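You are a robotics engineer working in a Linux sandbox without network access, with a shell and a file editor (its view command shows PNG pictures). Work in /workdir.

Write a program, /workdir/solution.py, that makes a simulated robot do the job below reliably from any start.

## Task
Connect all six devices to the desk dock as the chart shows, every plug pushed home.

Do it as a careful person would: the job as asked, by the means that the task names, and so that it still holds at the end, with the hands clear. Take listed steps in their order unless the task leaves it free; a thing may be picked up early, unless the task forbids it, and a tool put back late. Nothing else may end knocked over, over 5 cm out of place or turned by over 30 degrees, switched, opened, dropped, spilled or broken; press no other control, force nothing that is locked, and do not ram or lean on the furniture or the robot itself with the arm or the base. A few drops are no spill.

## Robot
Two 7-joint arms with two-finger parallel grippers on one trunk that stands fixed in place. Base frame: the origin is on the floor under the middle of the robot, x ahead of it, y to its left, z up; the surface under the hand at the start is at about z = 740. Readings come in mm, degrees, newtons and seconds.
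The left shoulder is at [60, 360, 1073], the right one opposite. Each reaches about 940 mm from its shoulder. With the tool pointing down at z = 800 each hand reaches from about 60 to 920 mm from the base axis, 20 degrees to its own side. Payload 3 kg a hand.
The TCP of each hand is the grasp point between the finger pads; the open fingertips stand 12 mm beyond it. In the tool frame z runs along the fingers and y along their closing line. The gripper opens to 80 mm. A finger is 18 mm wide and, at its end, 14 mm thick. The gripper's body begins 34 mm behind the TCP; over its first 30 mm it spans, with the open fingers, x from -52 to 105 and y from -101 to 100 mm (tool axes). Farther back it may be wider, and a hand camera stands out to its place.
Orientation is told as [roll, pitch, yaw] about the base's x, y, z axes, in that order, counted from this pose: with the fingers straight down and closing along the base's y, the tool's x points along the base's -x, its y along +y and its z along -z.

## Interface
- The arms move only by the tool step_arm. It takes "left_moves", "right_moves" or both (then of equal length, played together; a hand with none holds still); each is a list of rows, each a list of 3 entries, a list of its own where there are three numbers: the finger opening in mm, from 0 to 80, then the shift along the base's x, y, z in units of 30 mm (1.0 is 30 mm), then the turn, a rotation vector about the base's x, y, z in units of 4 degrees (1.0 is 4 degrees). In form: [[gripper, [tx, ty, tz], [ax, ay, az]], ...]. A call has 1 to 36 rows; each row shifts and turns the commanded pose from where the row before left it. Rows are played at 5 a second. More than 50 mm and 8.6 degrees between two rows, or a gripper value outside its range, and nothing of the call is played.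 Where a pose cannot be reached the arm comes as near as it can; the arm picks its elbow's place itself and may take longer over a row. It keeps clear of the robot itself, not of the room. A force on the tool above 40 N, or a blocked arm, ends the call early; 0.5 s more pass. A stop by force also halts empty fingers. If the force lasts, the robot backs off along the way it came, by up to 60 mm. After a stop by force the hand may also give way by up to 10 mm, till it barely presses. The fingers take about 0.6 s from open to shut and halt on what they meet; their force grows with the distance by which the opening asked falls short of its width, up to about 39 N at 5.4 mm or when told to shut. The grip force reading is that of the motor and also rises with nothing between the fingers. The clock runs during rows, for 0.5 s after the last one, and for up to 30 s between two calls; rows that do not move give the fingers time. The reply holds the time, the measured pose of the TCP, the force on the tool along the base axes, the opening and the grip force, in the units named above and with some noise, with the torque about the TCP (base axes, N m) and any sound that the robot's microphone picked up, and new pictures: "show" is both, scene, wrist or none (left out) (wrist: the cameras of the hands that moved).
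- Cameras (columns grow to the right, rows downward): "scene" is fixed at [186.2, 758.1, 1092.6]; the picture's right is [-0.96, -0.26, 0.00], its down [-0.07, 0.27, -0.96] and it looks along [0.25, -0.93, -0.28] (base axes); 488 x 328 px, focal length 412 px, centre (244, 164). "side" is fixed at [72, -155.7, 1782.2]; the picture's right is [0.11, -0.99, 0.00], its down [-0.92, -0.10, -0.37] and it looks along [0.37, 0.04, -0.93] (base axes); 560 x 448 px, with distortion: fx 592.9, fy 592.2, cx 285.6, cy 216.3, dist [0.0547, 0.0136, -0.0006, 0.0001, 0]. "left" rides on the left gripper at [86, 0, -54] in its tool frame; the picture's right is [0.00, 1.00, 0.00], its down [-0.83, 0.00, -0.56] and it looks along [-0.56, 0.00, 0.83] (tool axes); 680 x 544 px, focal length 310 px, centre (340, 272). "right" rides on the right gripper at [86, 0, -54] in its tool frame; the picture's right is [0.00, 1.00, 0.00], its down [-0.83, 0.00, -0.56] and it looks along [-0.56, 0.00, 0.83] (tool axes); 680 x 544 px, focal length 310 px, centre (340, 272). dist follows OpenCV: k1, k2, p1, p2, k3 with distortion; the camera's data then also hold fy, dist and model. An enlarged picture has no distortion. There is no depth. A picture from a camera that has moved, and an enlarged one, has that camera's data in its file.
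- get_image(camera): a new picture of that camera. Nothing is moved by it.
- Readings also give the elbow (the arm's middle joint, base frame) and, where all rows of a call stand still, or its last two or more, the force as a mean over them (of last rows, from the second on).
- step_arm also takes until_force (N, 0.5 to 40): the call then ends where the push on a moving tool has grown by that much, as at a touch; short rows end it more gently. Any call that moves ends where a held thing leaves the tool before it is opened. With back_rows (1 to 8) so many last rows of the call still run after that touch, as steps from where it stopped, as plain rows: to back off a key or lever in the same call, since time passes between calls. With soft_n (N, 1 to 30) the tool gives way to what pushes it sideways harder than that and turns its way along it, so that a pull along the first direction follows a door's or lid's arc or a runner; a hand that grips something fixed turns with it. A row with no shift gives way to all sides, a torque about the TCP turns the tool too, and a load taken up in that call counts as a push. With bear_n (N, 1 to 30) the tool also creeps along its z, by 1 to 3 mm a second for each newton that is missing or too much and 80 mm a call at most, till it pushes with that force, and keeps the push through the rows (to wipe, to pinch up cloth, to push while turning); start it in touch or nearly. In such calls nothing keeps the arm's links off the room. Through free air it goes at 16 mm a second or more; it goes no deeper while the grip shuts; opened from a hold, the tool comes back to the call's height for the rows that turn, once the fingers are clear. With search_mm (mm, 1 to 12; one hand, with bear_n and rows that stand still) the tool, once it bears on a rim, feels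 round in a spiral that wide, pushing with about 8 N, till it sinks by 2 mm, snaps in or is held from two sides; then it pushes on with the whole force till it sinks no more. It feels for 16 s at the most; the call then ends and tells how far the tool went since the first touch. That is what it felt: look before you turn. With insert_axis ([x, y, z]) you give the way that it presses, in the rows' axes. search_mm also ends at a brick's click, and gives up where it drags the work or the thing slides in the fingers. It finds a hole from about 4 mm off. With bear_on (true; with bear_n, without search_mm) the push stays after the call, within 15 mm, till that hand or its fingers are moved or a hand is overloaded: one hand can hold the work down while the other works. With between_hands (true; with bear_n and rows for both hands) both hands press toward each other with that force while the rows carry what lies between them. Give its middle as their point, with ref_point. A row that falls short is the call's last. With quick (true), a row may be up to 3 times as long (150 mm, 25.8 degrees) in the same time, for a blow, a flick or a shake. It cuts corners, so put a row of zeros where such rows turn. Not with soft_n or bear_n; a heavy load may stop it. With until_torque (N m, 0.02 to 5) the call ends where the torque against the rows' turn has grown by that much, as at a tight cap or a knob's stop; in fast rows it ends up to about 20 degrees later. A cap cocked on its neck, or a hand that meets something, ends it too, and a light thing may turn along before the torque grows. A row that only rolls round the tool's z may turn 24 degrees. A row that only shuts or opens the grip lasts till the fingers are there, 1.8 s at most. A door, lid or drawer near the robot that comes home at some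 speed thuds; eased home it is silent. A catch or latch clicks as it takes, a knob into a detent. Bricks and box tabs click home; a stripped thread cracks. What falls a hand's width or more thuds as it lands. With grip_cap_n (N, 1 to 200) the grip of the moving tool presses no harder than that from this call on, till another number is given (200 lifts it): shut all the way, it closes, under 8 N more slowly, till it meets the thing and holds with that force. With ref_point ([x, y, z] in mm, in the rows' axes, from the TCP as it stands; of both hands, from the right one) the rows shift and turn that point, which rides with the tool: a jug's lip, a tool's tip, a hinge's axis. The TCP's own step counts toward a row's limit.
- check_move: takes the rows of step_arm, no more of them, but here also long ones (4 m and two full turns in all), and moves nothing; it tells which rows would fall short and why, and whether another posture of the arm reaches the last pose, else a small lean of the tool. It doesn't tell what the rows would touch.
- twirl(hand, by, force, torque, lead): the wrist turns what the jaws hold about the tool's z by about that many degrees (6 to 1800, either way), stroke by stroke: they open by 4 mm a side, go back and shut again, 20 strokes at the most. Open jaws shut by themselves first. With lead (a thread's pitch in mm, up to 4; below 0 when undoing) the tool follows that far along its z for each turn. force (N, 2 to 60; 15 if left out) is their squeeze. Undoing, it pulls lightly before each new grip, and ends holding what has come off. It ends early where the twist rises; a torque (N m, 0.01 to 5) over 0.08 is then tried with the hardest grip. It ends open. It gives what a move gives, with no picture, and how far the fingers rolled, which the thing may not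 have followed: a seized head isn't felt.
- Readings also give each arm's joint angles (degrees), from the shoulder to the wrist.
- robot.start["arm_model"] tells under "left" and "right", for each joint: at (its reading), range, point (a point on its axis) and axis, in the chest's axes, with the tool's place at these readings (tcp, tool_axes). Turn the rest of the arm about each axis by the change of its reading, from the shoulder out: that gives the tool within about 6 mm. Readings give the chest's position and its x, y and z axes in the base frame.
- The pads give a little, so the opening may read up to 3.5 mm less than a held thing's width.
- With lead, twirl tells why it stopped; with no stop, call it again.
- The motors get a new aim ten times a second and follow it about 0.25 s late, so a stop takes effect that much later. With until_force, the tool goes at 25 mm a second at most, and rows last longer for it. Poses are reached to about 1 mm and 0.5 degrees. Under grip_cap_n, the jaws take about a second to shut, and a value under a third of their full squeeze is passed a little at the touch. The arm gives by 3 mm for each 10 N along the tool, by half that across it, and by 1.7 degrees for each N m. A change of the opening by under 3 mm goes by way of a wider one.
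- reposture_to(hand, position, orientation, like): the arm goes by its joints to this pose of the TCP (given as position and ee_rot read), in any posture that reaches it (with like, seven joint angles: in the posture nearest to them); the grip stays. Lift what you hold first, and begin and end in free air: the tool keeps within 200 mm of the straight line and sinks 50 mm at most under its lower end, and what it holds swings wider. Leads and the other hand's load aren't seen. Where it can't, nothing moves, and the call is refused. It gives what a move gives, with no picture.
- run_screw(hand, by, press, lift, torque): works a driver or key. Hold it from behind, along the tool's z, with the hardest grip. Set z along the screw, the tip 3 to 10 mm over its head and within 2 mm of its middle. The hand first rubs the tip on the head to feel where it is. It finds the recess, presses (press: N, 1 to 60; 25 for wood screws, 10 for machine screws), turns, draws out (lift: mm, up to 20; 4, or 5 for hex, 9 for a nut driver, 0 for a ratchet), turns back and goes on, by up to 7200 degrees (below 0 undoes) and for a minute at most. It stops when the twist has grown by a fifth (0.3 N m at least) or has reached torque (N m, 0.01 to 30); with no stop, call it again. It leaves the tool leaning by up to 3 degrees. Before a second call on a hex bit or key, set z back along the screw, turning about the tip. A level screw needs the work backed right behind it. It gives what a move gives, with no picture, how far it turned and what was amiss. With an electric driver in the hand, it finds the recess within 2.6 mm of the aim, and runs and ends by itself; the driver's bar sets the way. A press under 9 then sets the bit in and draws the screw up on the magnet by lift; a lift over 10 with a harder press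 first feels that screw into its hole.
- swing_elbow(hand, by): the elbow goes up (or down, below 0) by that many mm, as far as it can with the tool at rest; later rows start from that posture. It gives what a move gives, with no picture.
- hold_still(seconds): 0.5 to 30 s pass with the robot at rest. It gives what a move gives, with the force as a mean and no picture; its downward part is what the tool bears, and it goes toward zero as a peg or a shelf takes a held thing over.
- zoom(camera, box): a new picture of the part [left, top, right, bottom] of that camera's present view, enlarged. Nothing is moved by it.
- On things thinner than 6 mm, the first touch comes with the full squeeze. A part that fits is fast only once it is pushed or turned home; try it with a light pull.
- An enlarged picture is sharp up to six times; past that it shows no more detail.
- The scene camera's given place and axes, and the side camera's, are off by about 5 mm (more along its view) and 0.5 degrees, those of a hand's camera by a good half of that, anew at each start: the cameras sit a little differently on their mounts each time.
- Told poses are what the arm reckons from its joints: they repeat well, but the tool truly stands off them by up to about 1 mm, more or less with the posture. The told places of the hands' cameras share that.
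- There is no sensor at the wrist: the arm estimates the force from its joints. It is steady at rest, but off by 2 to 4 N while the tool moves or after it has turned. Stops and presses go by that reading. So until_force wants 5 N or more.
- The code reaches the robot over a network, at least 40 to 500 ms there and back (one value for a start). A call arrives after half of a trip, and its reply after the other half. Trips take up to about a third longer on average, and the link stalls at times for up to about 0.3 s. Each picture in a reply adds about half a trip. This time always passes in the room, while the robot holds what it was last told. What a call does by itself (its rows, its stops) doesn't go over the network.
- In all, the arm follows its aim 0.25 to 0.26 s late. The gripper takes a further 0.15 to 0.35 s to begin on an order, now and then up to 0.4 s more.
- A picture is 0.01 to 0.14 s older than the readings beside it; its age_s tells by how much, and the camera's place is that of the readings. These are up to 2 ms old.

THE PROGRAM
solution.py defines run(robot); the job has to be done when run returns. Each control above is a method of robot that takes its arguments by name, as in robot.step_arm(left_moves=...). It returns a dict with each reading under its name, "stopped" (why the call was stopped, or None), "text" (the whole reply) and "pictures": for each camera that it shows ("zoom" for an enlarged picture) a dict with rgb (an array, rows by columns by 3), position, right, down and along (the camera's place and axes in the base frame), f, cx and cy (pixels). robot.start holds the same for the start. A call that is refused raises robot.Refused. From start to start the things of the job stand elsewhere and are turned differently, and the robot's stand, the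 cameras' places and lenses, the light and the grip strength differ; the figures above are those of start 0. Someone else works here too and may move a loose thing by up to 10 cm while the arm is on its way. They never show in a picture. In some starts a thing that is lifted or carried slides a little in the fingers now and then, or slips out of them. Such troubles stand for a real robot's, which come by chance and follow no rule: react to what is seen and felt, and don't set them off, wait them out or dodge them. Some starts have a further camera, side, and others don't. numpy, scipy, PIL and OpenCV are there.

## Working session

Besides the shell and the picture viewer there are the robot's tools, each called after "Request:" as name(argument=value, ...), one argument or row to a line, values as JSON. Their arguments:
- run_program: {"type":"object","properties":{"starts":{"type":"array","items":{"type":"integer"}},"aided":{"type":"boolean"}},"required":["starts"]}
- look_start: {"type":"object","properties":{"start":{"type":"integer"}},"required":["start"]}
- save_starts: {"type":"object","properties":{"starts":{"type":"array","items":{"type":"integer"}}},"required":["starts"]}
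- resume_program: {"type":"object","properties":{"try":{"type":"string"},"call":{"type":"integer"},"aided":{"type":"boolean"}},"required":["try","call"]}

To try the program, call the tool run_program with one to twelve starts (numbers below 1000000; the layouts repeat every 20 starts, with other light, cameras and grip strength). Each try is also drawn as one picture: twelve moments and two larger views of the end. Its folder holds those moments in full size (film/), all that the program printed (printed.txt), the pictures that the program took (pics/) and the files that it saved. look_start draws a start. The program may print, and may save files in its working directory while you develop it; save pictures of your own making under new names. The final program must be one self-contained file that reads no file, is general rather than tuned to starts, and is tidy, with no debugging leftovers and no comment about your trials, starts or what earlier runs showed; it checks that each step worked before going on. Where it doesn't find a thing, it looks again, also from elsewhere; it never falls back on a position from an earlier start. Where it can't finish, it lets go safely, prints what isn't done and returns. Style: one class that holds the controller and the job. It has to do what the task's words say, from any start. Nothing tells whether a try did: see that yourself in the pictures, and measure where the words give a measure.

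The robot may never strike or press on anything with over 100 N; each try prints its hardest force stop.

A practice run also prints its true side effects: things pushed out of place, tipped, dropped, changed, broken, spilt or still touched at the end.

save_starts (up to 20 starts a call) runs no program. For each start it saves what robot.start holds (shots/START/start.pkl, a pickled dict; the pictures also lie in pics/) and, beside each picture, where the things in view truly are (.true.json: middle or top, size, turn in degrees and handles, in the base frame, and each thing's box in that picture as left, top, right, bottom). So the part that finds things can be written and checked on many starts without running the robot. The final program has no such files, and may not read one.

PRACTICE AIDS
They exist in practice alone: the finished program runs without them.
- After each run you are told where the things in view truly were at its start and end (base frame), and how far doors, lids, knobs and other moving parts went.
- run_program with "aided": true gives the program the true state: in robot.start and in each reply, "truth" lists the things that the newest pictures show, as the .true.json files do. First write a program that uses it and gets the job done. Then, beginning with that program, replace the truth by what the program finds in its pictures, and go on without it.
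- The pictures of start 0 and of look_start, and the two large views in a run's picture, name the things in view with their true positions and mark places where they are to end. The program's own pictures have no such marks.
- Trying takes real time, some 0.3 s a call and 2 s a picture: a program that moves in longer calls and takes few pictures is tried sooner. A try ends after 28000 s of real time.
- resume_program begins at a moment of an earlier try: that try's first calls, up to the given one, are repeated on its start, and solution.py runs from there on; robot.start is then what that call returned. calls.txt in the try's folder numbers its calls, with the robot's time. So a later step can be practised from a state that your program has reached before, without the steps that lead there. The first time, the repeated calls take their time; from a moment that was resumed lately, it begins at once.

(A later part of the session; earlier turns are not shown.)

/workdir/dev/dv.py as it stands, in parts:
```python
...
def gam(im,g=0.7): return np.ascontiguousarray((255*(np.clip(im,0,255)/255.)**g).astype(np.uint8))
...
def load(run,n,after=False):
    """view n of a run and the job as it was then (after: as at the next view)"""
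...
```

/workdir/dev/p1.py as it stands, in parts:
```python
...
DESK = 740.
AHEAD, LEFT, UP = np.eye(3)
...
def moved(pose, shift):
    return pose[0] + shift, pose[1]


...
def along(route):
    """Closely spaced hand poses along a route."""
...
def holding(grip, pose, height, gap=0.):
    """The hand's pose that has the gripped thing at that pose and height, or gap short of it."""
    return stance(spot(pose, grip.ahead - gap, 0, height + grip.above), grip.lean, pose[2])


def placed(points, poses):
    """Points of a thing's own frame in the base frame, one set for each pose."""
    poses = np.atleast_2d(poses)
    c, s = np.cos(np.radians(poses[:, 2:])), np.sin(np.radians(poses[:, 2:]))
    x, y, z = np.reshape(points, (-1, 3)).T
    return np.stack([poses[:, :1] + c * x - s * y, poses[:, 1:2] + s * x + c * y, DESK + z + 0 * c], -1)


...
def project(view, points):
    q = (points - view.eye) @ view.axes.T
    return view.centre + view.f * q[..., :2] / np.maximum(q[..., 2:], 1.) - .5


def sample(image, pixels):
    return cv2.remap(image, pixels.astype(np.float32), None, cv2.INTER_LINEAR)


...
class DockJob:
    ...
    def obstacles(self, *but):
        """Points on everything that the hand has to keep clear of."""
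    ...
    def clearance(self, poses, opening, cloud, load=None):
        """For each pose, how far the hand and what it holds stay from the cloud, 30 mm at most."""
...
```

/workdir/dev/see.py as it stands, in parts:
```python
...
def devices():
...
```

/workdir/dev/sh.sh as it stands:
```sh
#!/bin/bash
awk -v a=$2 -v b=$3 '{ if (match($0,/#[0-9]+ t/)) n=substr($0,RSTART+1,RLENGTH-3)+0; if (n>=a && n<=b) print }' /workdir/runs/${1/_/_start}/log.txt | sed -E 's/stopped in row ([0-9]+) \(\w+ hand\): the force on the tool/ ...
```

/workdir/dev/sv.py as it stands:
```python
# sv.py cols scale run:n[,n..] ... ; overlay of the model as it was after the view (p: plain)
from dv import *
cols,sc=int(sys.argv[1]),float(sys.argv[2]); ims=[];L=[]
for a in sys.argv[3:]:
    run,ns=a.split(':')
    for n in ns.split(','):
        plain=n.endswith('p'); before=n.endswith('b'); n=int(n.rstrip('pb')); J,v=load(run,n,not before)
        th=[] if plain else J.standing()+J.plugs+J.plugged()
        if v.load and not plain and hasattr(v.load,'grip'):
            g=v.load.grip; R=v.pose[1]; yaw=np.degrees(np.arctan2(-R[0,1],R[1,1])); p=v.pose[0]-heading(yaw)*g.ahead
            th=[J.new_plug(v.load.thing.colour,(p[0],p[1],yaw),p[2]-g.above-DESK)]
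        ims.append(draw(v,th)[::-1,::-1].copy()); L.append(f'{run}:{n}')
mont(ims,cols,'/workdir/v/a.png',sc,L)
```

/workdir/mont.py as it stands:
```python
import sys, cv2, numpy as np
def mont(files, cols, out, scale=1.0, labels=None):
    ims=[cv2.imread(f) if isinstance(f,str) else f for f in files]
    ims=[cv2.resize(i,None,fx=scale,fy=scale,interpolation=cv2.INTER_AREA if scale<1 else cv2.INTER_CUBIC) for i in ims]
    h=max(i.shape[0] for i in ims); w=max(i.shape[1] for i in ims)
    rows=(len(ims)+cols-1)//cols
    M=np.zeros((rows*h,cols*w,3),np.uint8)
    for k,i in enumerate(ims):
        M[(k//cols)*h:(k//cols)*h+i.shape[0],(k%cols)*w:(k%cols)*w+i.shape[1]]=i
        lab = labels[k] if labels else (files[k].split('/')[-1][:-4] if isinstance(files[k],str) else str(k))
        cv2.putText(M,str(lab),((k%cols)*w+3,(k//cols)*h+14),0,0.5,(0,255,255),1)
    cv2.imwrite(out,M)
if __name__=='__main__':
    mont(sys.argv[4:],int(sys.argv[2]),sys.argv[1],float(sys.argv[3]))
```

View /workdir/v/a.png

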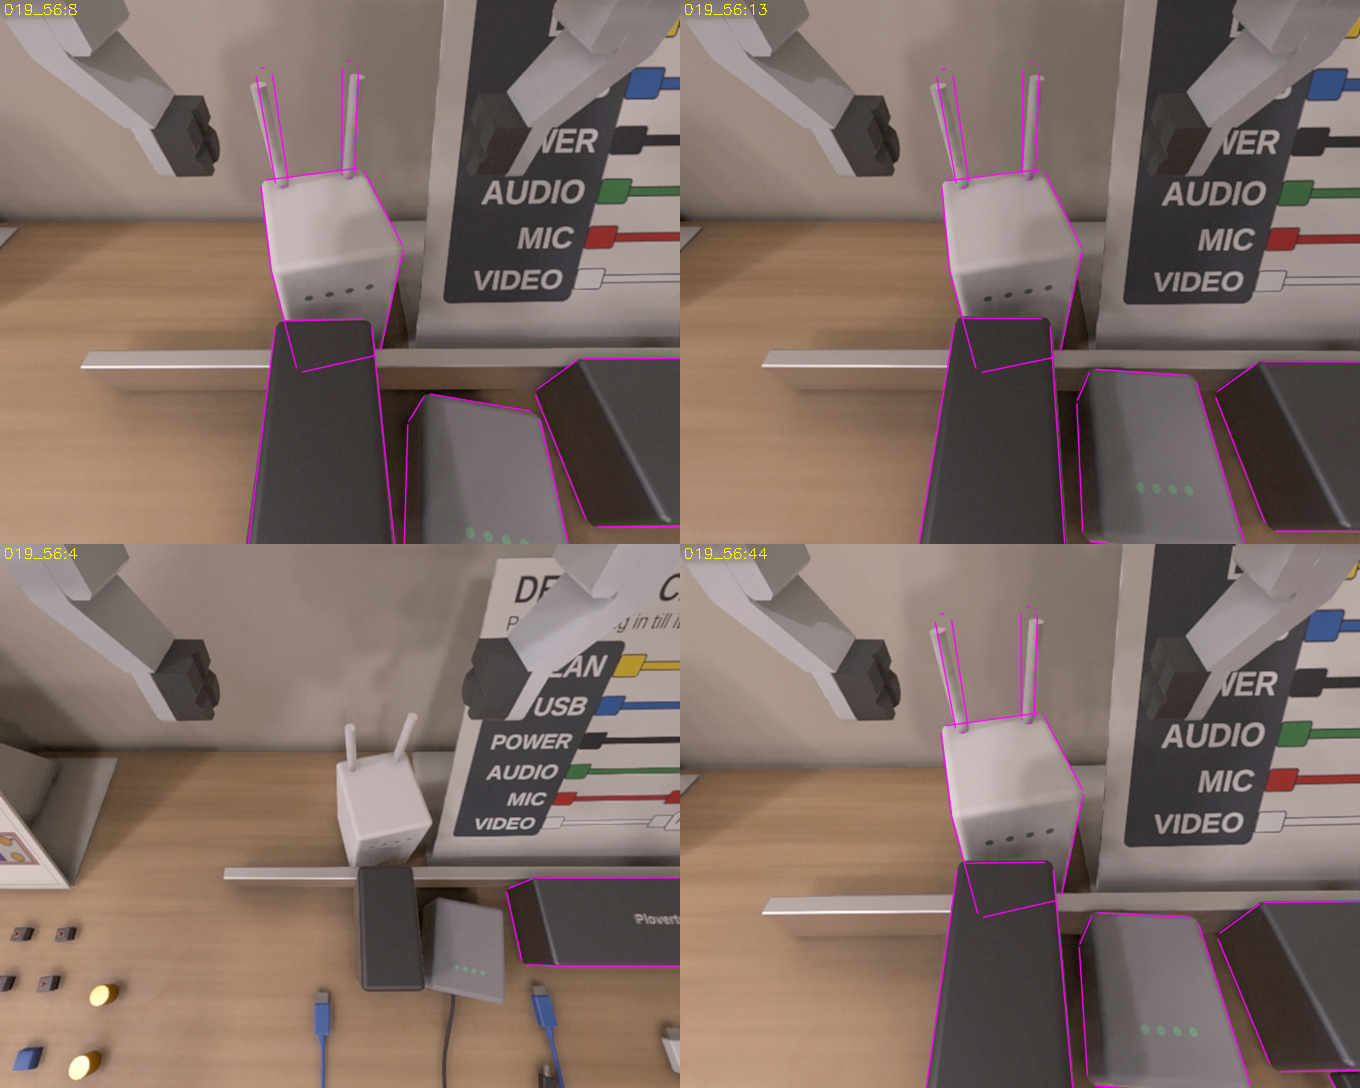

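```bash
cd /workdir/dev; cat > c1.py <<'E'
from dv import *
J,v=load('019_56',13,True)
d=J.devices['router']; box=d.boxes[0]
print(d.pose,J.rail,J.middle)
whole=J.obstacles(*J.plugs)
own=placed(d.skin,d.pose)[0]
fixed=J.obstacles(d,*J.plugs)
chart=fixed[(fixed[:,0]>J.rail+12)]
for lean in (-20,-10,0,12,24,36):
  for short in (4,12,20):
    grip = Thing(lean=lean, ahead=box.middle[0] - short , above=box.middle[2] + box.half[2] - 21)
    g=holding(grip,d.pose,0); P=along([moved(g,50*UP),g])
    print(lean,short,[round(J.clearance(P,80,c).min(),1) for c in (own,chart,fixed)])
ims=[]
for run,n in (('019_56',13),('019_56',4),('019_56',5),('019_56',7),('019_56',2),('019_56',14)):
    _,v=load(run,n,True); im=gam(v.rgb[:,:,::-1])
    for p in project(v,chart):
        if 0<p[0]<680 and 0<p[1]<544: cv2.circle(im,(int(p[0]),int(p[1])),1,(255,0,255),-1)
    ims.append(im[::-1,::-1].copy())
mont(ims,3,'/workdir/v/a.png',.8)
E
python c1.py; cat ../shots/36/pics/*scene.true.json 2>/dev/null | python -c "
import json,sys
d=json.load(sys.stdin)
print(str(d)[:1500])"
```

```text
[762.93 160.66  12.51] 739.2631477150002 -110.2
-20 4 [np.float64(-19.6), np.float64(-9.3), np.float64(-9.3)]
-20 12 [np.float64(-13.4), np.float64(-6.3), np.float64(-6.3)]
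-20 20 [np.float64(-6.8), np.float64(-1.3), np.float64(-1.3)]
-10 4 [np.float64(-7.3), np.float64(-5.1), np.float64(-5.1)]
-10 12 [np.float64(0.6), np.float64(-0.1), np.float64(-0.1)]
-10 20 [np.float64(3.0), np.float64(3.0), np.float64(3.0)]
0 4 [np.float64(3.0), np.float64(-0.1), np.float64(-0.1)]
0 12 [np.float64(3.0), np.float64(0.9), np.float64(0.9)]
0 20 [np.float64(3.0), np.float64(3.2), np.float64(3.2)]
12 4 [np.float64(3.0), np.float64(0.5), np.float64(0.5)]
12 12 [np.float64(3.0), np.float64(1.5), np.float64(1.5)]
12 20 [np.float64(4.0), np.float64(3.2), np.float64(3.2)]
24 4 [np.float64(2.1), np.float64(0.4), np.float64(0.4)]
24 12 [np.float64(4.0), np.float64(1.5), np.float64(1.0)]
24 20 [np.float64(4.0), np.float64(4.8), np.float64(0.9)]
36 4 [np.float64(-2.4), np.float64(1.4), np.float64(-16.9)]
36 12 [np.float64(2.3), np.float64(1.0), np.float64(-15.7)]
36 20 [np.float64(4.0), np.float64(2.8), np.float64(-15.4)]Traceback (most recent call last):
  File "<string>", line 3, in <module>
    d=json.load(sys.stdin)
    return loads(fp.read(),
        cls=cls, object_hook=object_hook,
        parse_float=parse_float, parse_int=parse_int,
        parse_constant=parse_constant, object_pairs_hook=object_pairs_hook, **kw)
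    return _default_decoder.decode(s)
           ~~~~~~~~~~~~~~~~~~~~~~~^^^
    obj, end = self.raw_decode(s, idx=_w(s, 0).end())
               ~~~~~~~~~~~~~~~^^^^^^^^^^^^^^^^^^^^^^^
    raise JSONDecodeError("Expecting value", s, err.value) from None
json.decoder.JSONDecodeError: Expecting value: line 1 column 1 (char 0)
```

View /workdir/v/a.png

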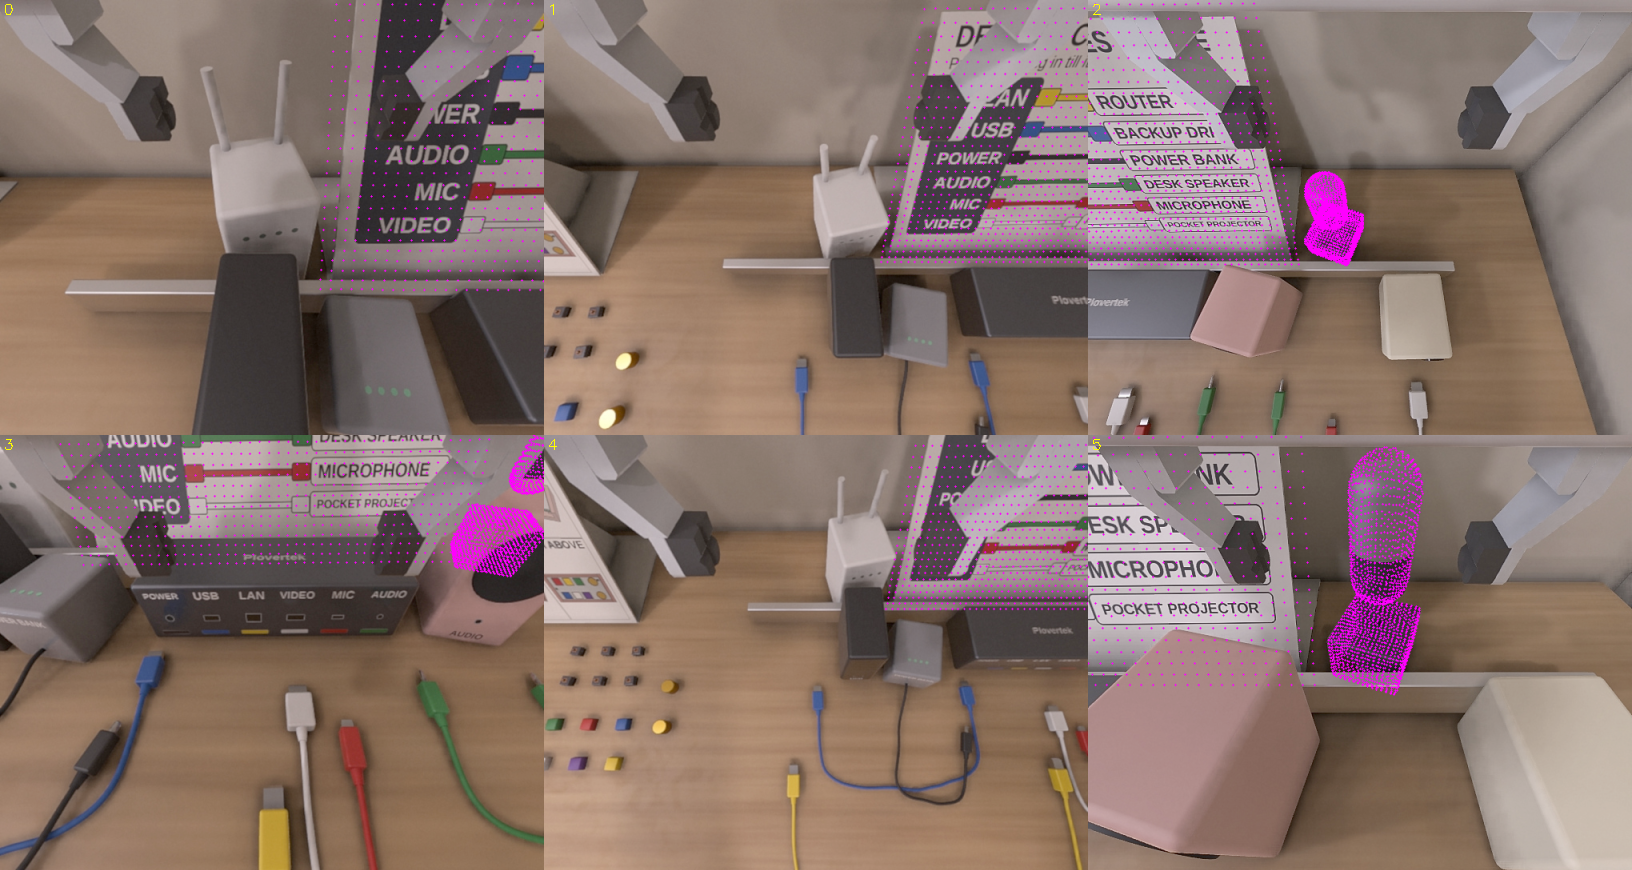

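```bash
cd /workdir/dev; cat > c2.py <<'E'
from dv import *
sift=cv2.SIFT_create(3000)
ims=[]
for run in ('019_56','019_52','019_53','019_59','019_60','019_63'):
    J,_=load(run,8,True)
    V=[load(run,n,True)[1] for n in (2,3,4,5)]
    pts=[]
    for a,b in ((0,2),(1,3),(2,3),(0,1)):
        ka,da=sift.detectAndCompute(cv2.cvtColor(V[a].rgb,cv2.COLOR_RGB2GRAY),None); kb,db=sift.detectAndCompute(cv2.cvtColor(V[b].rgb,cv2.COLOR_RGB2GRAY),None)
        for m,n in cv2.BFMatcher().knnMatch(da,db,2):
            if m.distance<.8*n.distance:
                r=[]
                for v,k in ((V[a],ka[m.queryIdx]),(V[b],kb[m.trainIdx])):
                    d=np.r_[(np.array(k.pt)+.5-v.centre)/v.f,1]@v.axes; r.append((v.eye,d/np.linalg.norm(d)))
                t=np.linalg.lstsq(np.c_[r[0][1],-r[1][1]],r[1][0]-r[0][0],rcond=None)[0]
                p,q=r[0][0]+t[0]*r[0][1],r[1][0]+t[1]*r[1][1]
                if np.linalg.norm(p-q)<3: pts.append((p+q)/2-[J.rail,J.middle,DESK])
    P=np.array(pts); P=P[(P[:,0]>12)&(abs(P[:,1])<215)&(P[:,2]>40)&(abs(P[:,0]-.7*P[:,2])<60)]
    for _ in range(4):
        c=np.polyfit(P[:,2],P[:,0],1); e=P[:,0]-np.polyval(c,P[:,2]); P=P[abs(e)<max(2.5*e.std(),2)]
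    print(run,len(P),'x=',c,e.std().round(1))
    # rectify
    z,y=np.mgrid[380:0:-1,260:-260:-1].astype(float)
    G=np.stack([np.polyval(c,z)+J.rail,y+J.middle,z+DESK],-1)
    im=np.where((y>0)[...,None],sample(V[2].rgb,project(V[2],G)),sample(V[3].rgb,project(V[3],G)))[:,:,::-1].copy()
    for yy in (200,210,220,-200,-210,-220): cv2.line(im,(260-yy,150),(260-yy,170),(255,0,255))
    for zz in (300,320,340): cv2.line(im,(0,380-zz),(40,380-zz),(255,0,255))
    ims.append(im)
mont(ims,3,'/workdir/v/a.png',1)
E
python c2.py
```

```text
019_56 81 x= [ 0.58 20.1 ] 1.0
019_52 111 x= [ 0.58 19.41] 0.9
019_53 83 x= [ 0.58 18.94] 0.6
019_59 183 x= [ 0.57 19.79] 0.7
019_60 260 x= [ 0.58 15.34] 2.9
019_63 195 x= [ 0.59 18.81] 1.9
```

View /workdir/v/a.png

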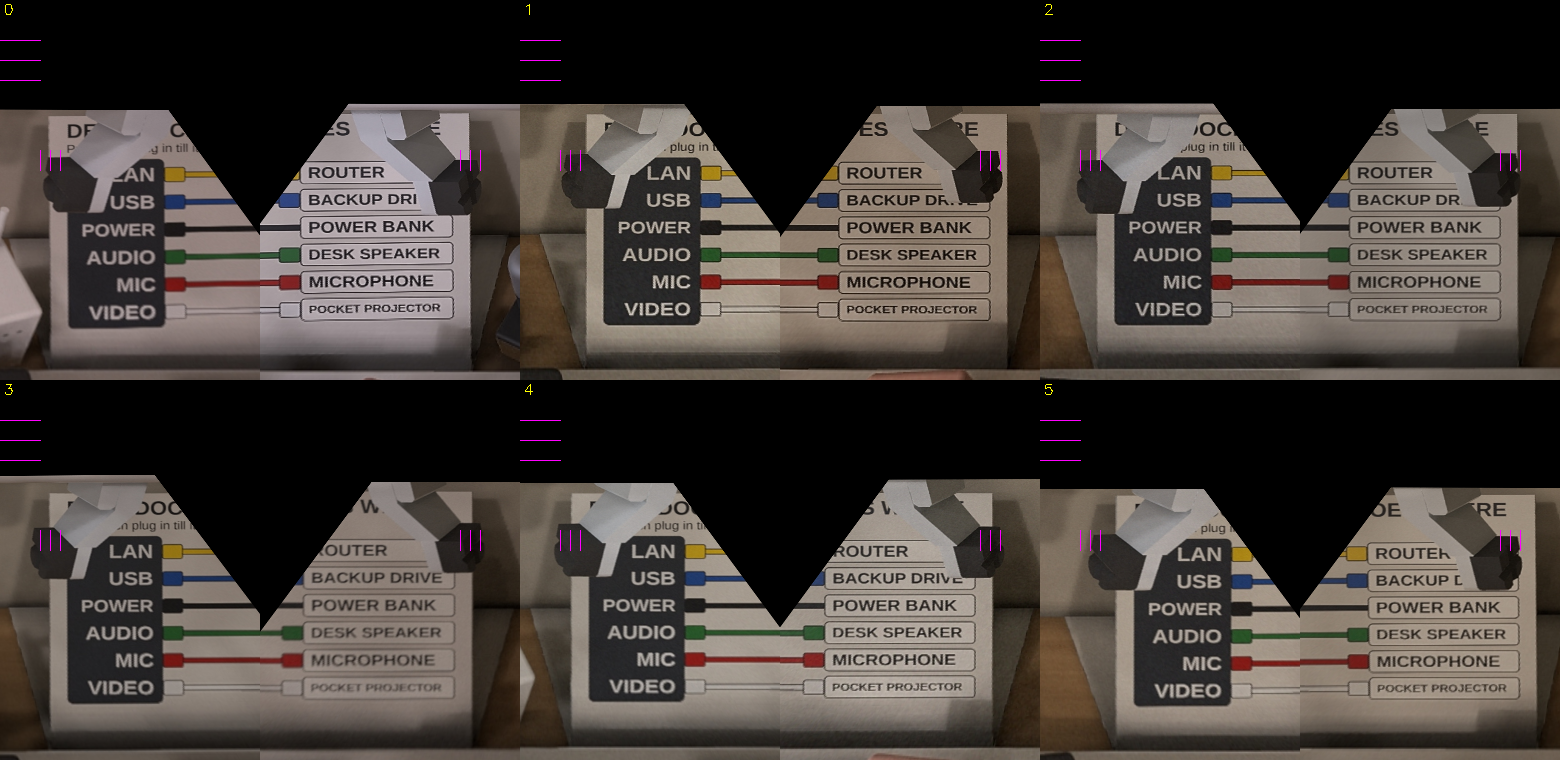

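```bash
cd /workdir; sh dev/sh.sh 019_53 185 320 175 | grep -v "^travel\|cand\|^draped" | head -150
```

```text
#186 t318.4 l n6 p[622.6, -6.5, 778.9] r[-0.1, -14.2, -0.1] F[-0.7, -0.1, -1.2] w11.8  
#187 t320.8 l n9 p[636.2, -7.0, 778.6] r[0.1, -13.6, -0.1] F[-15.6, 3.9, 1.5] w11.8  ['heard: snap']
INSERT black dock snap True short [ 0.5  0.3 -0.1] [-15.6, 3.9, 1.5] False snap
#188 t322.8 l n2 p[636.2, -7.0, 778.6] r[0.1, -13.7, 0.0] F[-0.3, 0.0, -0.7] w16.8  
#189 t324.2 l n4 p[632.7, -6.2, 812.8] r[0.1, -13.6, 0.0] F[0.2, 0.7, 0.6] w16.8  
NEXT blue dock blu-10 blu140 yel-2 yel149
#190 t325.8 l n4 p[547.2, -49.0, 812.8] r[-0.1, -14.2, -2.1] F[1.3, 0.3, 0.0] w43.8  
VIEW 37 #191 cpu 56
sighted blue [564.4 -49.1  -2. ] -> [564.5 -49.1  -2.5] 0.88
pick blue namespace(lean=14, ahead=-20, above=np.float64(9.920845775708967), width=16, opening=30, crossed=np.False_)
#192 t328.8 l n2 p[544.7, -48.5, 777.4] r[-0.1, -14.2, -2.6] F[0.9, 0.1, -0.4] w29.8  
#193 t329.8 l n2 p[544.4, -48.3, 768.8] r[-0.1, -14.1, -2.6] F[0.0, 0.6, 0.4] w29.8  
#194 t331.6 l n6 p[544.5, -47.7, 756.0] r[0.4, -14.0, -2.7] F[0.0, -0.6, -0.2] w29.8  
#195 t333.1 l n2 p[544.1, -47.9, 755.8] r[0.3, -13.6, -2.4] F[1.4, 0.2, -0.3] w15.4  
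gripped -0.6 ahead -20.0 high 0.6 [1.4, 0.2, -0.3]
#196 t334.7 l n5 p[544.6, -47.5, 795.7] r[0.3, -13.6, -2.3] F[0.5, -1.0, -0.8] w15.4  
#197 t336.1 l n4 p[597.7, -45.1, 796.9] r[-0.2, -14.2, -0.1] F[-0.6, 0.5, 0.6] w15.4  
#198 t337.1 l n2 p[597.7, -44.9, 771.8] r[0.0, -14.0, -0.1] F[0.6, 0.5, -0.2] w15.4  
VIEW 38 #199 cpu 58
port blue dock 0.2 0.0 1.0
#200 t339.0 l n6 p[623.4, -44.6, 778.5] r[0.0, -14.0, 0.0] F[-0.4, -0.2, 0.0] w15.3  
#201 t341.4 l n9 p[636.9, -44.8, 778.2] r[0.1, -13.6, -0.2] F[-14.9, 1.8, 2.6] w15.3  ['heard: snap']
INSERT blue dock snap True short [0.  0.3 0.3] [-14.9, 1.8, 2.6] False snap
#202 t343.0 l n2 p[636.9, -44.7, 778.3] r[0.1, -13.6, -0.3] F[0.3, 0.1, -0.3] w21.3  
#203 t344.4 l n4 p[633.5, -44.6, 812.4] r[0.2, -14.1, 0.2] F[-0.1, -0.4, -0.6] w21.3  
NEXT blue drive blu-10 yel-2 yel149
#204 t347.8 l n11 p[560.9, 182.8, 817.4] r[-0.2, -35.8, -2.4] F[0.7, -0.8, 1.0] w44.2  
VIEW 39 #205 cpu 59
sighted blue [573.6 181.9  -2.5] -> [573.9 182.5   1.5] 0.88
pick blue namespace(lean=36, ahead=-24, above=np.float64(11.098271203131628), width=16, opening=30, crossed=np.False_)
#206 t351.0 l n2 p[550.2, 181.6, 778.7] r[0.4, -36.2, 1.3] F[0.6, 0.0, 0.6] w30.3  
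#207 t352.0 l n2 p[549.7, 181.6, 771.2] r[-0.3, -35.8, 1.7] F[1.4, -1.2, 1.3] w30.3  
#208 t353.7 l n6 p[549.6, 181.6, 756.8] r[-0.2, -36.2, 1.7] F[0.1, -0.1, -0.4] w30.3  
#209 t355.3 l n2 p[549.6, 181.6, 756.7] r[-0.1, -36.2, 1.7] F[0.4, -0.1, -0.6] w15.3  
gripped -0.7 ahead -24.3 high 0.2 [0.4, -0.1, -0.6]
#210 t357.0 l n5 p[549.7, 181.9, 796.2] r[-0.1, -36.2, 1.7] F[-0.2, 0.0, -1.5] w15.3  
#211 t358.2 l n3 p[578.5, 160.9, 798.1] r[0.4, -36.0, -0.5] F[-0.4, 0.4, -1.3] w15.3  
#212 t359.1 l n2 p[577.6, 161.8, 766.7] r[-0.3, -36.1, 0.4] F[0.4, 0.0, -0.9] w15.3  
VIEW 40 #213 cpu 61
port blue drive -0.2 -0.2 1.0
#214 t361.3 l n7 p[603.3, 161.2, 778.8] r[-0.1, -36.0, -0.2] F[-1.0, 1.0, -0.8] w15.3  
#215 t363.3 l n9 p[617.6, 160.4, 779.6] r[-0.1, -36.0, -0.2] F[0.8, -0.2, 0.1] w0.0 stopped in row 8 (left hand): the held thing left the tool; the commanded pose is now the m
INSERT blue drive snap False short [-0.5  0.7 -0.3] [0.8, -0.2, 0.1] True None
#216 t364.4 l n2 p[620.0, 161.0, 779.6] r[-0.1, -36.0, -0.2] F[0.8, -0.5, 0.1] w0.0  
INSERT blue drive snap False short [-2.9  0.1 -0.3] [0.8, -0.5, 0.1] False None
#217 t365.4 l n2 p[623.0, 161.0, 779.7] r[-0.1, -36.0, -0.2] F[-0.6, -0.8, 0.1] w0.0  
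INSERT blue drive snap False short [-5.9  0.1 -0.4] [-0.6, -0.8, 0.1] False None
#218 t366.4 l n2 p[624.8, 160.6, 780.1] r[-0.1, -36.0, -0.2] F[-0.6, -1.0, 0.3] w0.0  
INSERT blue drive snap False short [-7.7  0.5 -0.8] [-0.6, -1.0, 0.3] False None
#219 t367.3 l n2 p[626.6, 160.6, 779.5] r[-0.1, -36.3, -0.2] F[-2.4, -1.1, -0.2] w0.0  
INSERT blue drive snap False short [-9.5  0.5 -0.2] [-2.4, -1.1, -0.2] False None
#220 t368.3 l n2 p[627.2, 160.4, 779.7] r[-0.2, -36.7, -0.1] F[-9.4, 0.1, -0.4] w0.0  
INSERT blue drive snap False short [-10.1   0.7  -0.4] [-9.4, 0.1, -0.4] False None
#221 t369.2 l n2 p[627.3, 160.4, 779.7] r[-0.2, -36.7, -0.1] F[-18.0, 0.8, 0.0] w0.0  
INSERT blue drive snap False short [-10.2   0.7  -0.4] [-18.0, 0.8, 0.0] False None
#222 t370.2 l n2 p[627.3, 160.4, 779.7] r[-0.2, -36.7, -0.1] F[-24.4, 0.6, 0.3] w0.0  
INSERT blue drive snap False short [-10.2   0.7  -0.4] [-24.4, 0.6, 0.3] False None
#223 t371.2 l n2 p[627.3, 160.4, 779.7] r[-0.2, -36.7, -0.1] F[-34.7, 2.2, 0.3] w0.0  
INSERT blue drive snap False short [-10.2   0.7  -0.4] [-34.7, 2.2, 0.3] False None
#224 t373.7 l n2 p[627.3, 160.1, 778.7] r[-0.1, -37.0, -0.1] F[-0.5, 0.1, -0.6] w21.0  
#225 t375.0 l n4 p[616.6, 160.8, 807.3] r[-0.3, -36.1, 0.0] F[0.2, -0.7, 0.0] w21.0  
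#226 t376.7 l n5 p[603.4, 161.2, 859.0] r[0.2, -13.9, -0.3] F[1.8, 0.0, -1.1] w43.9  
VIEW 41 #227 cpu 62
NEXT yellow dock blu49 yel-2 yel149
#228 t379.5 l n7 p[550.4, -96.0, 812.2] r[-0.1, -13.9, 8.1] F[-0.3, -0.1, -2.0] w43.9  
VIEW 42 #229 cpu 62
sighted yellow [568.2 -92.9   8. ] -> [568.7 -94.2   3.5] 0.73
pick yellow namespace(lean=14, ahead=-20, above=np.float64(8.420845775708967), width=16, opening=30, crossed=np.True_)
#230 t382.9 l n2 p[549.3, -94.4, 777.5] r[0.0, -14.2, 3.7] F[1.5, 0.8, -1.8] w30.0  
#231 t383.9 l n2 p[548.6, -96.0, 769.5] r[0.0, -14.1, 3.2] F[1.7, 0.6, -1.4] w30.0  
#232 t385.7 l n6 p[548.9, -96.2, 757.5] r[-0.2, -14.2, 3.7] F[-2.2, 0.8, 4.7] w29.8  
#233 t387.0 l n2 p[549.3, -97.1, 757.5] r[-0.1, -13.9, 3.7] F[-0.6, -2.5, 4.9] w15.4  
gripped -0.6 ahead -19.9 high 2.1 [-0.6, -2.5, 4.9]
#234 t388.6 l n5 p[548.8, -96.0, 794.8] r[0.1, -13.8, 3.6] F[-1.5, -0.3, 0.1] w15.3  
#235 t389.8 l n3 p[594.8, -81.9, 796.0] r[-0.1, -13.9, 0.1] F[-1.4, -0.3, 0.3] w15.3  
#236 t390.8 l n2 p[592.9, -82.5, 771.9] r[-0.1, -13.9, 0.1] F[-1.2, -0.8, -0.4] w15.3  
VIEW 43 #237 cpu 64
port yellow dock -0.2 0.2 0.99
#238 t392.7 l n6 p[619.3, -82.7, 778.1] r[0.0, -14.4, 0.1] F[-2.0, -0.2, 0.1] w15.3  
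#239 t395.5 l n11 p[637.4, -83.2, 778.0] r[0.4, -13.6, -0.1] F[-15.9, 5.0, 2.8] w15.3  ['heard: snap']
INSERT yellow dock snap True short [-0.4  0.5  0.5] [-15.9, 5.0, 2.8] False snap
#240 t397.3 l n2 p[637.3, -83.1, 778.0] r[0.4, -13.5, -0.1] F[0.1, -1.2, 0.1] w21.3  
#241 t398.7 l n4 p[634.0, -83.3, 812.2] r[0.3, -13.6, -0.2] F[0.8, -1.4, -0.3] w21.3  
NEXT yellow router blu49 yel-1
#242 t401.9 l n10 p[517.7, 273.9, 818.2] r[-0.2, -36.2, 2.6] F[1.8, -1.8, 1.1] w44.2  
VIEW 44 #243 cpu 65
sighted yellow [530.4 274.6   2.5] -> [530.4 276.4   8. ] 0.78
pick yellow namespace(lean=36, ahead=-24, above=np.float64(9.598271203131628), width=16, opening=30, crossed=np.False_)
#244 t406.3 l n2 p[507.0, 273.4, 777.9] r[-0.2, -36.2, 7.8] F[1.6, -2.7, 0.3] w30.3  
#245 t407.3 l n2 p[506.7, 272.9, 770.8] r[0.4, -36.2, 7.9] F[0.9, -0.4, 1.6] w30.3  
#246 t409.0 l n6 p[507.3, 272.8, 758.0] r[-0.3, -35.0, 8.4] F[2.5, -0.8, 3.7] w30.3  
#247 t410.4 l n2 p[507.3, 272.9, 757.8] r[-0.4, -34.9, 8.5] F[2.4, -0.9, 3.8] w15.4  
gripped -0.6 ahead -23.4 high 1.4 [2.4, -0.9, 3.8]
#248 t412.0 l n5 p[506.6, 273.1, 796.2] r[-0.3, -35.5, 8.4] F[0.3, -2.2, -1.4] w15.4  
#249 t413.6 l n5 p[590.6, 292.2, 797.0] r[0.2, -36.1, -0.1] F[-0.8, -0.8, -0.7] w15.4  
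#250 t414.6 l n2 p[590.2, 292.6, 766.7] r[-0.1, -36.2, -0.2] F[-0.6, -1.3, -1.2] w15.4  
VIEW 45 #251 cpu 68
port yellow router 0.0 0.0 1.0
#252 t416.5 l n6 p[615.0, 292.8, 778.4] r[0.0, -36.2, -0.2] F[-1.6, -1.0, 0.0] w15.3  
#253 t419.3 l n11 p[632.4, 292.9, 778.5] r[-0.1, -35.0, 0.2] F[-18.7, -1.4, -2.4] w15.3  ['heard: snap']
INSERT yellow router snap True short [ 0.8 -0.1  0.5] [-18.7, -1.4, -2.4] False snap
#254 t421.5 l n2 p[632.2, 292.9, 778.5] r[-0.1, -35.0, 0.2] F[1.1, 0.6, -1.6] w21.3  
#255 t422.9 l n4 p[617.6, 293.1, 808.7] r[0.0, -35.5, 0.2] F[0.8, 0.0, -2.0] w21.3  
NEXT blue drive blu49
#256 t424.7 l n6 p[562.9, 161.0, 933.1] r[0.2, -6.5, 0.1] F[0.5, 1.8, -2.0] w80.0  
VIEW 46 #257 cpu 68
confirm drive [641.5 161.1   0. ] -> [636.5 160.7   0.4] 0.69
push plans drive 642.0 [[0.0, 0.0], [642.0, 43.0]]
#258 t427.1 l n7 p[608.3, 160.7, 783.0] r[0.2, -42.5, -0.2] F[1.6, 0.5, -0.3] w8.5  
#259 t429.9 l n11 p[627.0, 160.5, 784.2] r[0.1, -42.4, -0.2] F[-1.4, 0.1, -0.1] w8.5 STOP11 
pushed drive short 0.4 [-1.4, 0.1, -0.1] True
#260 t431.0 l n3 p[601.9, 160.4, 783.9] r[0.2, -42.5, -0.2] F[0.8, -0.8, -0.9] w8.5  
#261 t433.1 l n7 p[563.4, 161.7, 933.7] r[0.0, -5.7, 0.2] F[0.2, -0.5, -3.3] w79.6  
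VIEW 47 #262 cpu 68
confirm drive [641.6 160.7   0. ] -> [636.6 160.3   0.4] 0.7
push plans drive 642.0 [[0.0, 0.0], [642.0, 43.0]]
#263 t435.3 l n7 p[607.9, 159.7, 782.8] r[0.2, -43.1, -0.5] F[-1.1, 0.3, 0.6] w9.0  
#264 t438.2 l n11 p[627.1, 160.6, 784.1] r[0.3, -42.9, -0.4] F[-0.5, -1.0, 0.1] w9.0 STOP11 
pushed drive short 0.3 [-0.5, -1.0, 0.1] True
#265 t439.3 l n3 p[602.8, 160.2, 784.2] r[0.2, -42.9, -0.4] F[0.5, -0.9, -1.0] w9.0  
#266 t441.4 l n7 p[561.5, 160.5, 933.0] r[-0.1, -6.0, -0.1] F[0.9, 0.2, -3.5] w80.0  
VIEW 48 #267 cpu 69
confirm drive [641.7 160.3   0. ] -> [636.5 160.9  -0. ] 0.7
push plans drive 642.0 [[0.0, 0.0], [642.0, 43.0]]
#268 t443.7 l n7 p[608.6, 160.6, 782.6] r[0.2, -43.1, -0.1] F[1.9, -0.7, -0.8] w7.9  
#269 t446.5 l n11 p[626.9, 160.3, 784.1] r[0.3, -42.8, -0.2] F[-2.7, -0.6, 0.0] w7.9 STOP11 
pushed drive short 0.5 [-2.7, -0.6, 0.0] True
#270 t447.6 l n3 p[602.6, 159.9, 783.8] r[0.3, -42.8, -0.1] F[-0.5, -0.8, -0.7] w7.9  
#271 t449.7 l n7 p[561.8, 161.8, 933.4] r[0.1, -6.2, -0.1] F[-1.1, 1.2, -2.0] w80.0  
VIEW 49 #272 cpu 69
confirm drive [641.5 160.9   0. ] -> [636.1 160.5   0.4] 0.68
push plans drive 642.0 [[0.0, 0.0], [642.0, 43.0]]
#273 t452.1 l n7 p[608.2, 160.0, 782.9] r[-0.3, -42.7, 0.0] F[-0.8, -0.2, 0.3] w7.9  
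#274 t455.1 l n12 p[627.0, 159.7, 784.4] r[-0.2, -42.4, 0.0] F[-1.1, 0.2, -0.7] w7.9 STOP12 
pushed drive short 0.4 [-1.1, 0.2, -0.7] True
#275 t456.3 l n3 p[602.4, 159.8, 784.4] r[-0.2, -42.5, 0.0] F[-0.1, 0.1, -1.4] w7.9  
#276 t458.5 l n7 p[562.4, 161.0, 932.6] r[-0.1, -5.8, 0.0] F[-0.7, 1.4, -1.3] w80.0  
VIEW 50 #277 cpu 69
confirm drive [641.6 160.5   0. ] -> [636.2 160.5   0.4] 0.72
push plans drive 642.0 [[0.0, 0.0], [642.0, 43.0]]
#278 t460.9 l n7 p[607.3, 159.9, 783.1] r[0.3, -43.4, -0.3] F[-0.6, 1.0, -1.2] w8.1  
#279 t463.8 l n12 p[626.9, 159.1, 785.2] r[0.3, -43.3, -0.2] F[-1.7, -0.1, 1.4] w8.1 STOP12 
pushed drive short 0.5 [-1.7, -0.1, 1.4] True
#280 t465.0 l n3 p[602.1, 159.7, 784.6] r[0.3, -43.3, -0.2] F[0.0, -1.0, 0.9] w8.1  
#281 t467.1 l n7 p[561.9, 160.6, 933.7] r[0.0, -5.6, -0.1] F[0.5, 0.3, -1.4] w79.6  
VIEW 51 #282 cpu 70
confirm drive [641.5 160.5   0. ] -> [636.5 160.9   0.2] 0.7
push plans drive 642.0 [[0.0, 0.0], [642.0, 43.0]]
#283 t469.5 l n7 p[608.2, 160.5, 782.8] r[-0.1, -43.3, 0.0] F[-1.0, -1.4, -0.4] w7.9  
#284 t472.3 l n11 p[627.0, 160.6, 784.2] r[-0.1, -43.0, 0.1] F[-0.5, 1.3, 1.5] w7.9 STOP11 
```

```bash
cd /workdir/dev; python sv.py 2 1 019_53:46,41p; cd ..; sh dev/sh.sh 019_57 78 100 200 | grep -v "cand"; echo; sh dev/sh.sh 019_63 183 200 200 | grep -v "cand"
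```

```text
#79 t155.7 r n4 p[432.4, -257.6, 777.2] r[0.4, -15.0, -61.4] F[3.3, 3.0, -1.1] w25.9  
#80 t156.7 r n2 p[432.4, -257.6, 777.4] r[0.4, -15.0, -61.4] F[3.1, 3.3, -1.3] w25.9  ['right hand out of reach, approached as far as the arm can: row 1 (row 1: joint 3, 5 at its end (1 is at the shou
#81 t157.9 r n2 p[433.6, -258.6, 769.7] r[0.4, -15.0, -60.9] F[2.8, 3.1, -0.1] w25.9  
#82 t158.9 r n2 p[433.6, -258.6, 769.7] r[0.4, -15.0, -60.9] F[2.5, 3.3, -0.3] w25.9  
#83 t161.0 r n6 p[432.4, -257.8, 755.6] r[0.9, -15.2, -61.0] F[0.8, -1.4, -0.2] w25.9  
#84 t162.6 r n2 p[432.4, -257.8, 755.7] r[0.9, -15.2, -61.0] F[0.3, -1.2, 0.4] w11.7  
gripped -0.3 ahead -16.3 high 0.2 [0.3, -1.2, 0.4]
draped 0
#85 t164.4 r n5 p[432.8, -257.5, 795.5] r[0.6, -15.0, -60.9] F[2.2, -0.2, -2.4] w11.7  
lay down green (np.float64(-136.0), array([ 449.1, -269.5,    0. ]))
travel right [[433.0, -270.0, 791.0]] lean 14 lack -9.8 ends [21.8 30. ]
#86 t167.2 r n10 p[432.2, -265.6, 791.8] r[-1.1, -14.7, -13.7] F[-0.5, -1.9, -0.9] w11.8  ['right hand out of reach, approached as far as the arm can: row 8 (row 8: joint 3, 5 at its end (1 is at the 
#87 t168.2 r n4 p[430.3, -267.3, 791.5] r[-1.1, -14.8, -9.3] F[0.8, -1.6, -0.9] w11.8  ['right hand out of reach, approached as far as the arm can: row 2 (row 2: joint 3, 5 at its end (1 is at the sho
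#88 t169.5 r n3 p[429.5, -268.7, 791.3] r[-1.6, -15.2, -4.4] F[0.6, -2.0, -0.9] w11.8  
TROUBLE the right hand falls short
lay down green (np.float64(-148.0), array([ 445.8, -268.7,    0. ]))
travel right [[430.0, -269.0, 791.0]] lean 14 lack -18.0 ends [30. 30.]
#89 t171.1 r n2 p[428.5, -269.2, 791.1] r[-1.8, -15.3, -3.1] F[1.1, -1.7, -1.1] w11.8  ['right hand out of reach, approached as far as the arm can: row 1 (row 1: joint 3, 5 at its end (1 is at the sho
#90 t171.9 r n2 p[427.5, -269.2, 790.8] r[-1.8, -15.3, -2.3] F[1.4, -1.2, 0.1] w11.8  ['right hand out of reach, approached as far as the arm can: row 1 (row 1: joint 3, 5 at its end (1 is at the shou
#91 t172.8 r n2 p[426.5, -270.4, 786.0] r[-1.8, -15.3, -1.8] F[-0.2, -1.8, 0.6] w11.8  ['right hand out of reach, approached as far as the arm can: row 1 (row 1: joint 3, 5 at its end (1 is at the sho
#92 t173.7 r n2 p[425.7, -270.2, 781.7] r[-2.3, -15.4, -1.2] F[0.1, -2.7, 0.7] w11.8  ['right hand out of reach, approached as far as the arm can: row 1 (row 1: joint 3, 5 at its end (1 is at the shou
#93 t174.6 r n2 p[425.9, -270.3, 779.7] r[-2.3, -15.4, -1.2] F[-0.6, -2.3, 1.1] w11.8  ['right hand out of reach, approached as far as the arm can: row 1 (row 1: joint 3, 5 at its end (1 is at the sho
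#94 t176.7 r n7 p[425.8, -270.7, 757.3] r[-2.3, -15.4, -0.8] F[-0.9, 0.3, -0.9] w11.7  
#95 t178.2 r n2 p[425.8, -270.8, 757.3] r[-2.3, -15.4, -0.8] F[-1.3, -0.4, -1.2] w21.8  
#96 t179.7 r n4 p[414.7, -268.7, 795.3] r[-2.3, -15.4, -0.9] F[0.8, 1.1, -0.9] w21.7  
NEXT white dock bla7 blu15 blu165 yel23 yel173 whi-3 whi147 red-2 red139 gre41
travel right [[479.0, -87.0, 812.0]] lean 14 lack -18.0 ends [30. 30.]
#97 t184.5 r n6 p[478.7, -86.8, 812.5] r[-0.1, -13.9, 0.0] F[-0.3, 0.1, -1.2] w43.7  
VIEW 23 #98 cpu 41
sighted white [496.2 -86.6   0. ] -> [497.7 -87.2   0.5] 0.75
pick white namespace(lean=14, ahead=-20, above=np.float64(9.920845775708967), width=20, opening=25.0, crossed=np.False_)
travel right [[478.0, -87.0, 777.0]] lean 14 lack -1.5 ends [30. 11.]
#99 t188.9 r n2 p[478.1, -87.9, 777.2] r[0.0, -14.0, 0.4] F[0.6, -0.4, -0.2] w24.8  
#100 t189.9 r n2 p[478.3, -87.2, 769.2] r[0.0, -14.0, 0.4] F[0.1, -0.2, 0.5] w24.8  

#183 t339.0 l n2 p[502.0, -21.2, 769.5] r[0.2, -14.1, 2.3] F[-0.9, 0.1, -1.3] w15.8  
#184 t340.1 l n2 p[503.1, -19.9, 769.2] r[-0.4, -13.8, 2.4] F[-1.0, 0.1, -1.4] w15.8  
#185 t342.0 l n6 p[503.3, -20.5, 755.2] r[0.2, -14.1, 2.8] F[0.5, -0.6, 0.4] w15.8  
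#186 t343.3 l n2 p[503.2, -20.8, 756.5] r[0.2, -14.1, 2.9] F[-0.2, -1.0, 3.3] w0.0  
gripped -7.0 ahead -41.6 high -0.2 [-0.2, -1.0, 3.3]
#187 t344.9 l n2 p[503.1, -21.2, 756.4] r[0.2, -14.1, 2.8] F[0.3, -2.3, 3.2] w15.7  
#188 t345.9 l n2 p[503.6, -19.8, 758.3] r[0.2, -14.1, 2.4] F[0.1, -0.9, 1.0] w16.0  
#189 t347.5 l n2 p[503.6, -19.8, 758.4] r[0.2, -14.1, 2.3] F[0.1, -0.8, 1.0] w0.0  
gripped -7.0 ahead -41.3 high 2.9 [0.1, -0.8, 1.0]
#190 t349.0 l n2 p[503.6, -19.8, 758.4] r[0.2, -14.1, 2.3] F[0.2, -0.7, 0.9] w16.0  
#191 t350.5 l n4 p[494.1, -20.2, 792.1] r[0.2, -14.1, 2.3] F[1.4, -1.3, 0.1] w16.0  
TROUBLE the fingers did not close on the black plug alone
NEXT blue dock bla43 blu-10 blu139 yel-1 yel148
travel left [[527.0, -51.0, 811.0]] lean 6 lack -16.3 ends [30. 30.]
#192 t352.7 l n3 p[527.5, -50.4, 811.9] r[-0.1, -6.0, 0.2] F[0.6, 0.3, -0.9] w44.0  
VIEW 38 #193 cpu 56
sighted blue [550.3 -50.8   0. ] -> [550.4 -51.    0. ] 0.87
pick blue namespace(lean=14, ahead=-20, above=np.float64(9.920845775708967), width=16, opening=25.0, crossed=np.False_)
travel left [[530.0, -51.0, 777.0]] lean 14 lack -1.5 ends [30.  11.2]
#194 t356.5 l n3 p[530.7, -51.3, 777.1] r[-0.1, -14.0, 0.0] F[1.0, -0.7, 0.7] w25.0  
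#195 t357.6 l n2 p[531.0, -51.2, 769.4] r[-0.1, -14.0, 0.1] F[1.0, -0.9, 0.5] w25.0  
#196 t359.5 l n6 p[530.2, -51.2, 755.5] r[-0.1, -14.0, 0.1] F[0.0, 1.0, -0.5] w25.0  
#197 t360.8 l n2 p[530.2, -51.2, 755.5] r[-0.1, -14.0, 0.1] F[-0.6, 0.8, -0.6] w15.2  
gripped -0.8 ahead -20.2 high 0.1 [-0.6, 0.8, -0.6]
draped 0
#198 t362.5 l n5 p[530.2, -51.4, 795.3] r[0.0, -14.0, 0.1] F[-0.3, -0.1, -0.7] w15.2  
travel left [[548.0, -58.0, 796.0]] lean 14 lack -14.0 ends [28.3 26. ]
#199 t363.7 l n2 p[547.6, -57.3, 796.3] r[0.1, -13.9, -0.3] F[-0.3, -0.5, -0.9] w15.2  
#200 t364.8 l n2 p[548.4, -57.6, 771.4] r[0.1, -13.9, 0.2] F[-1.4, 0.4, -0.2] w15.2  
VIEW 39 #201 cpu 59
port blue dock 2.0 -1.2 1.0
```

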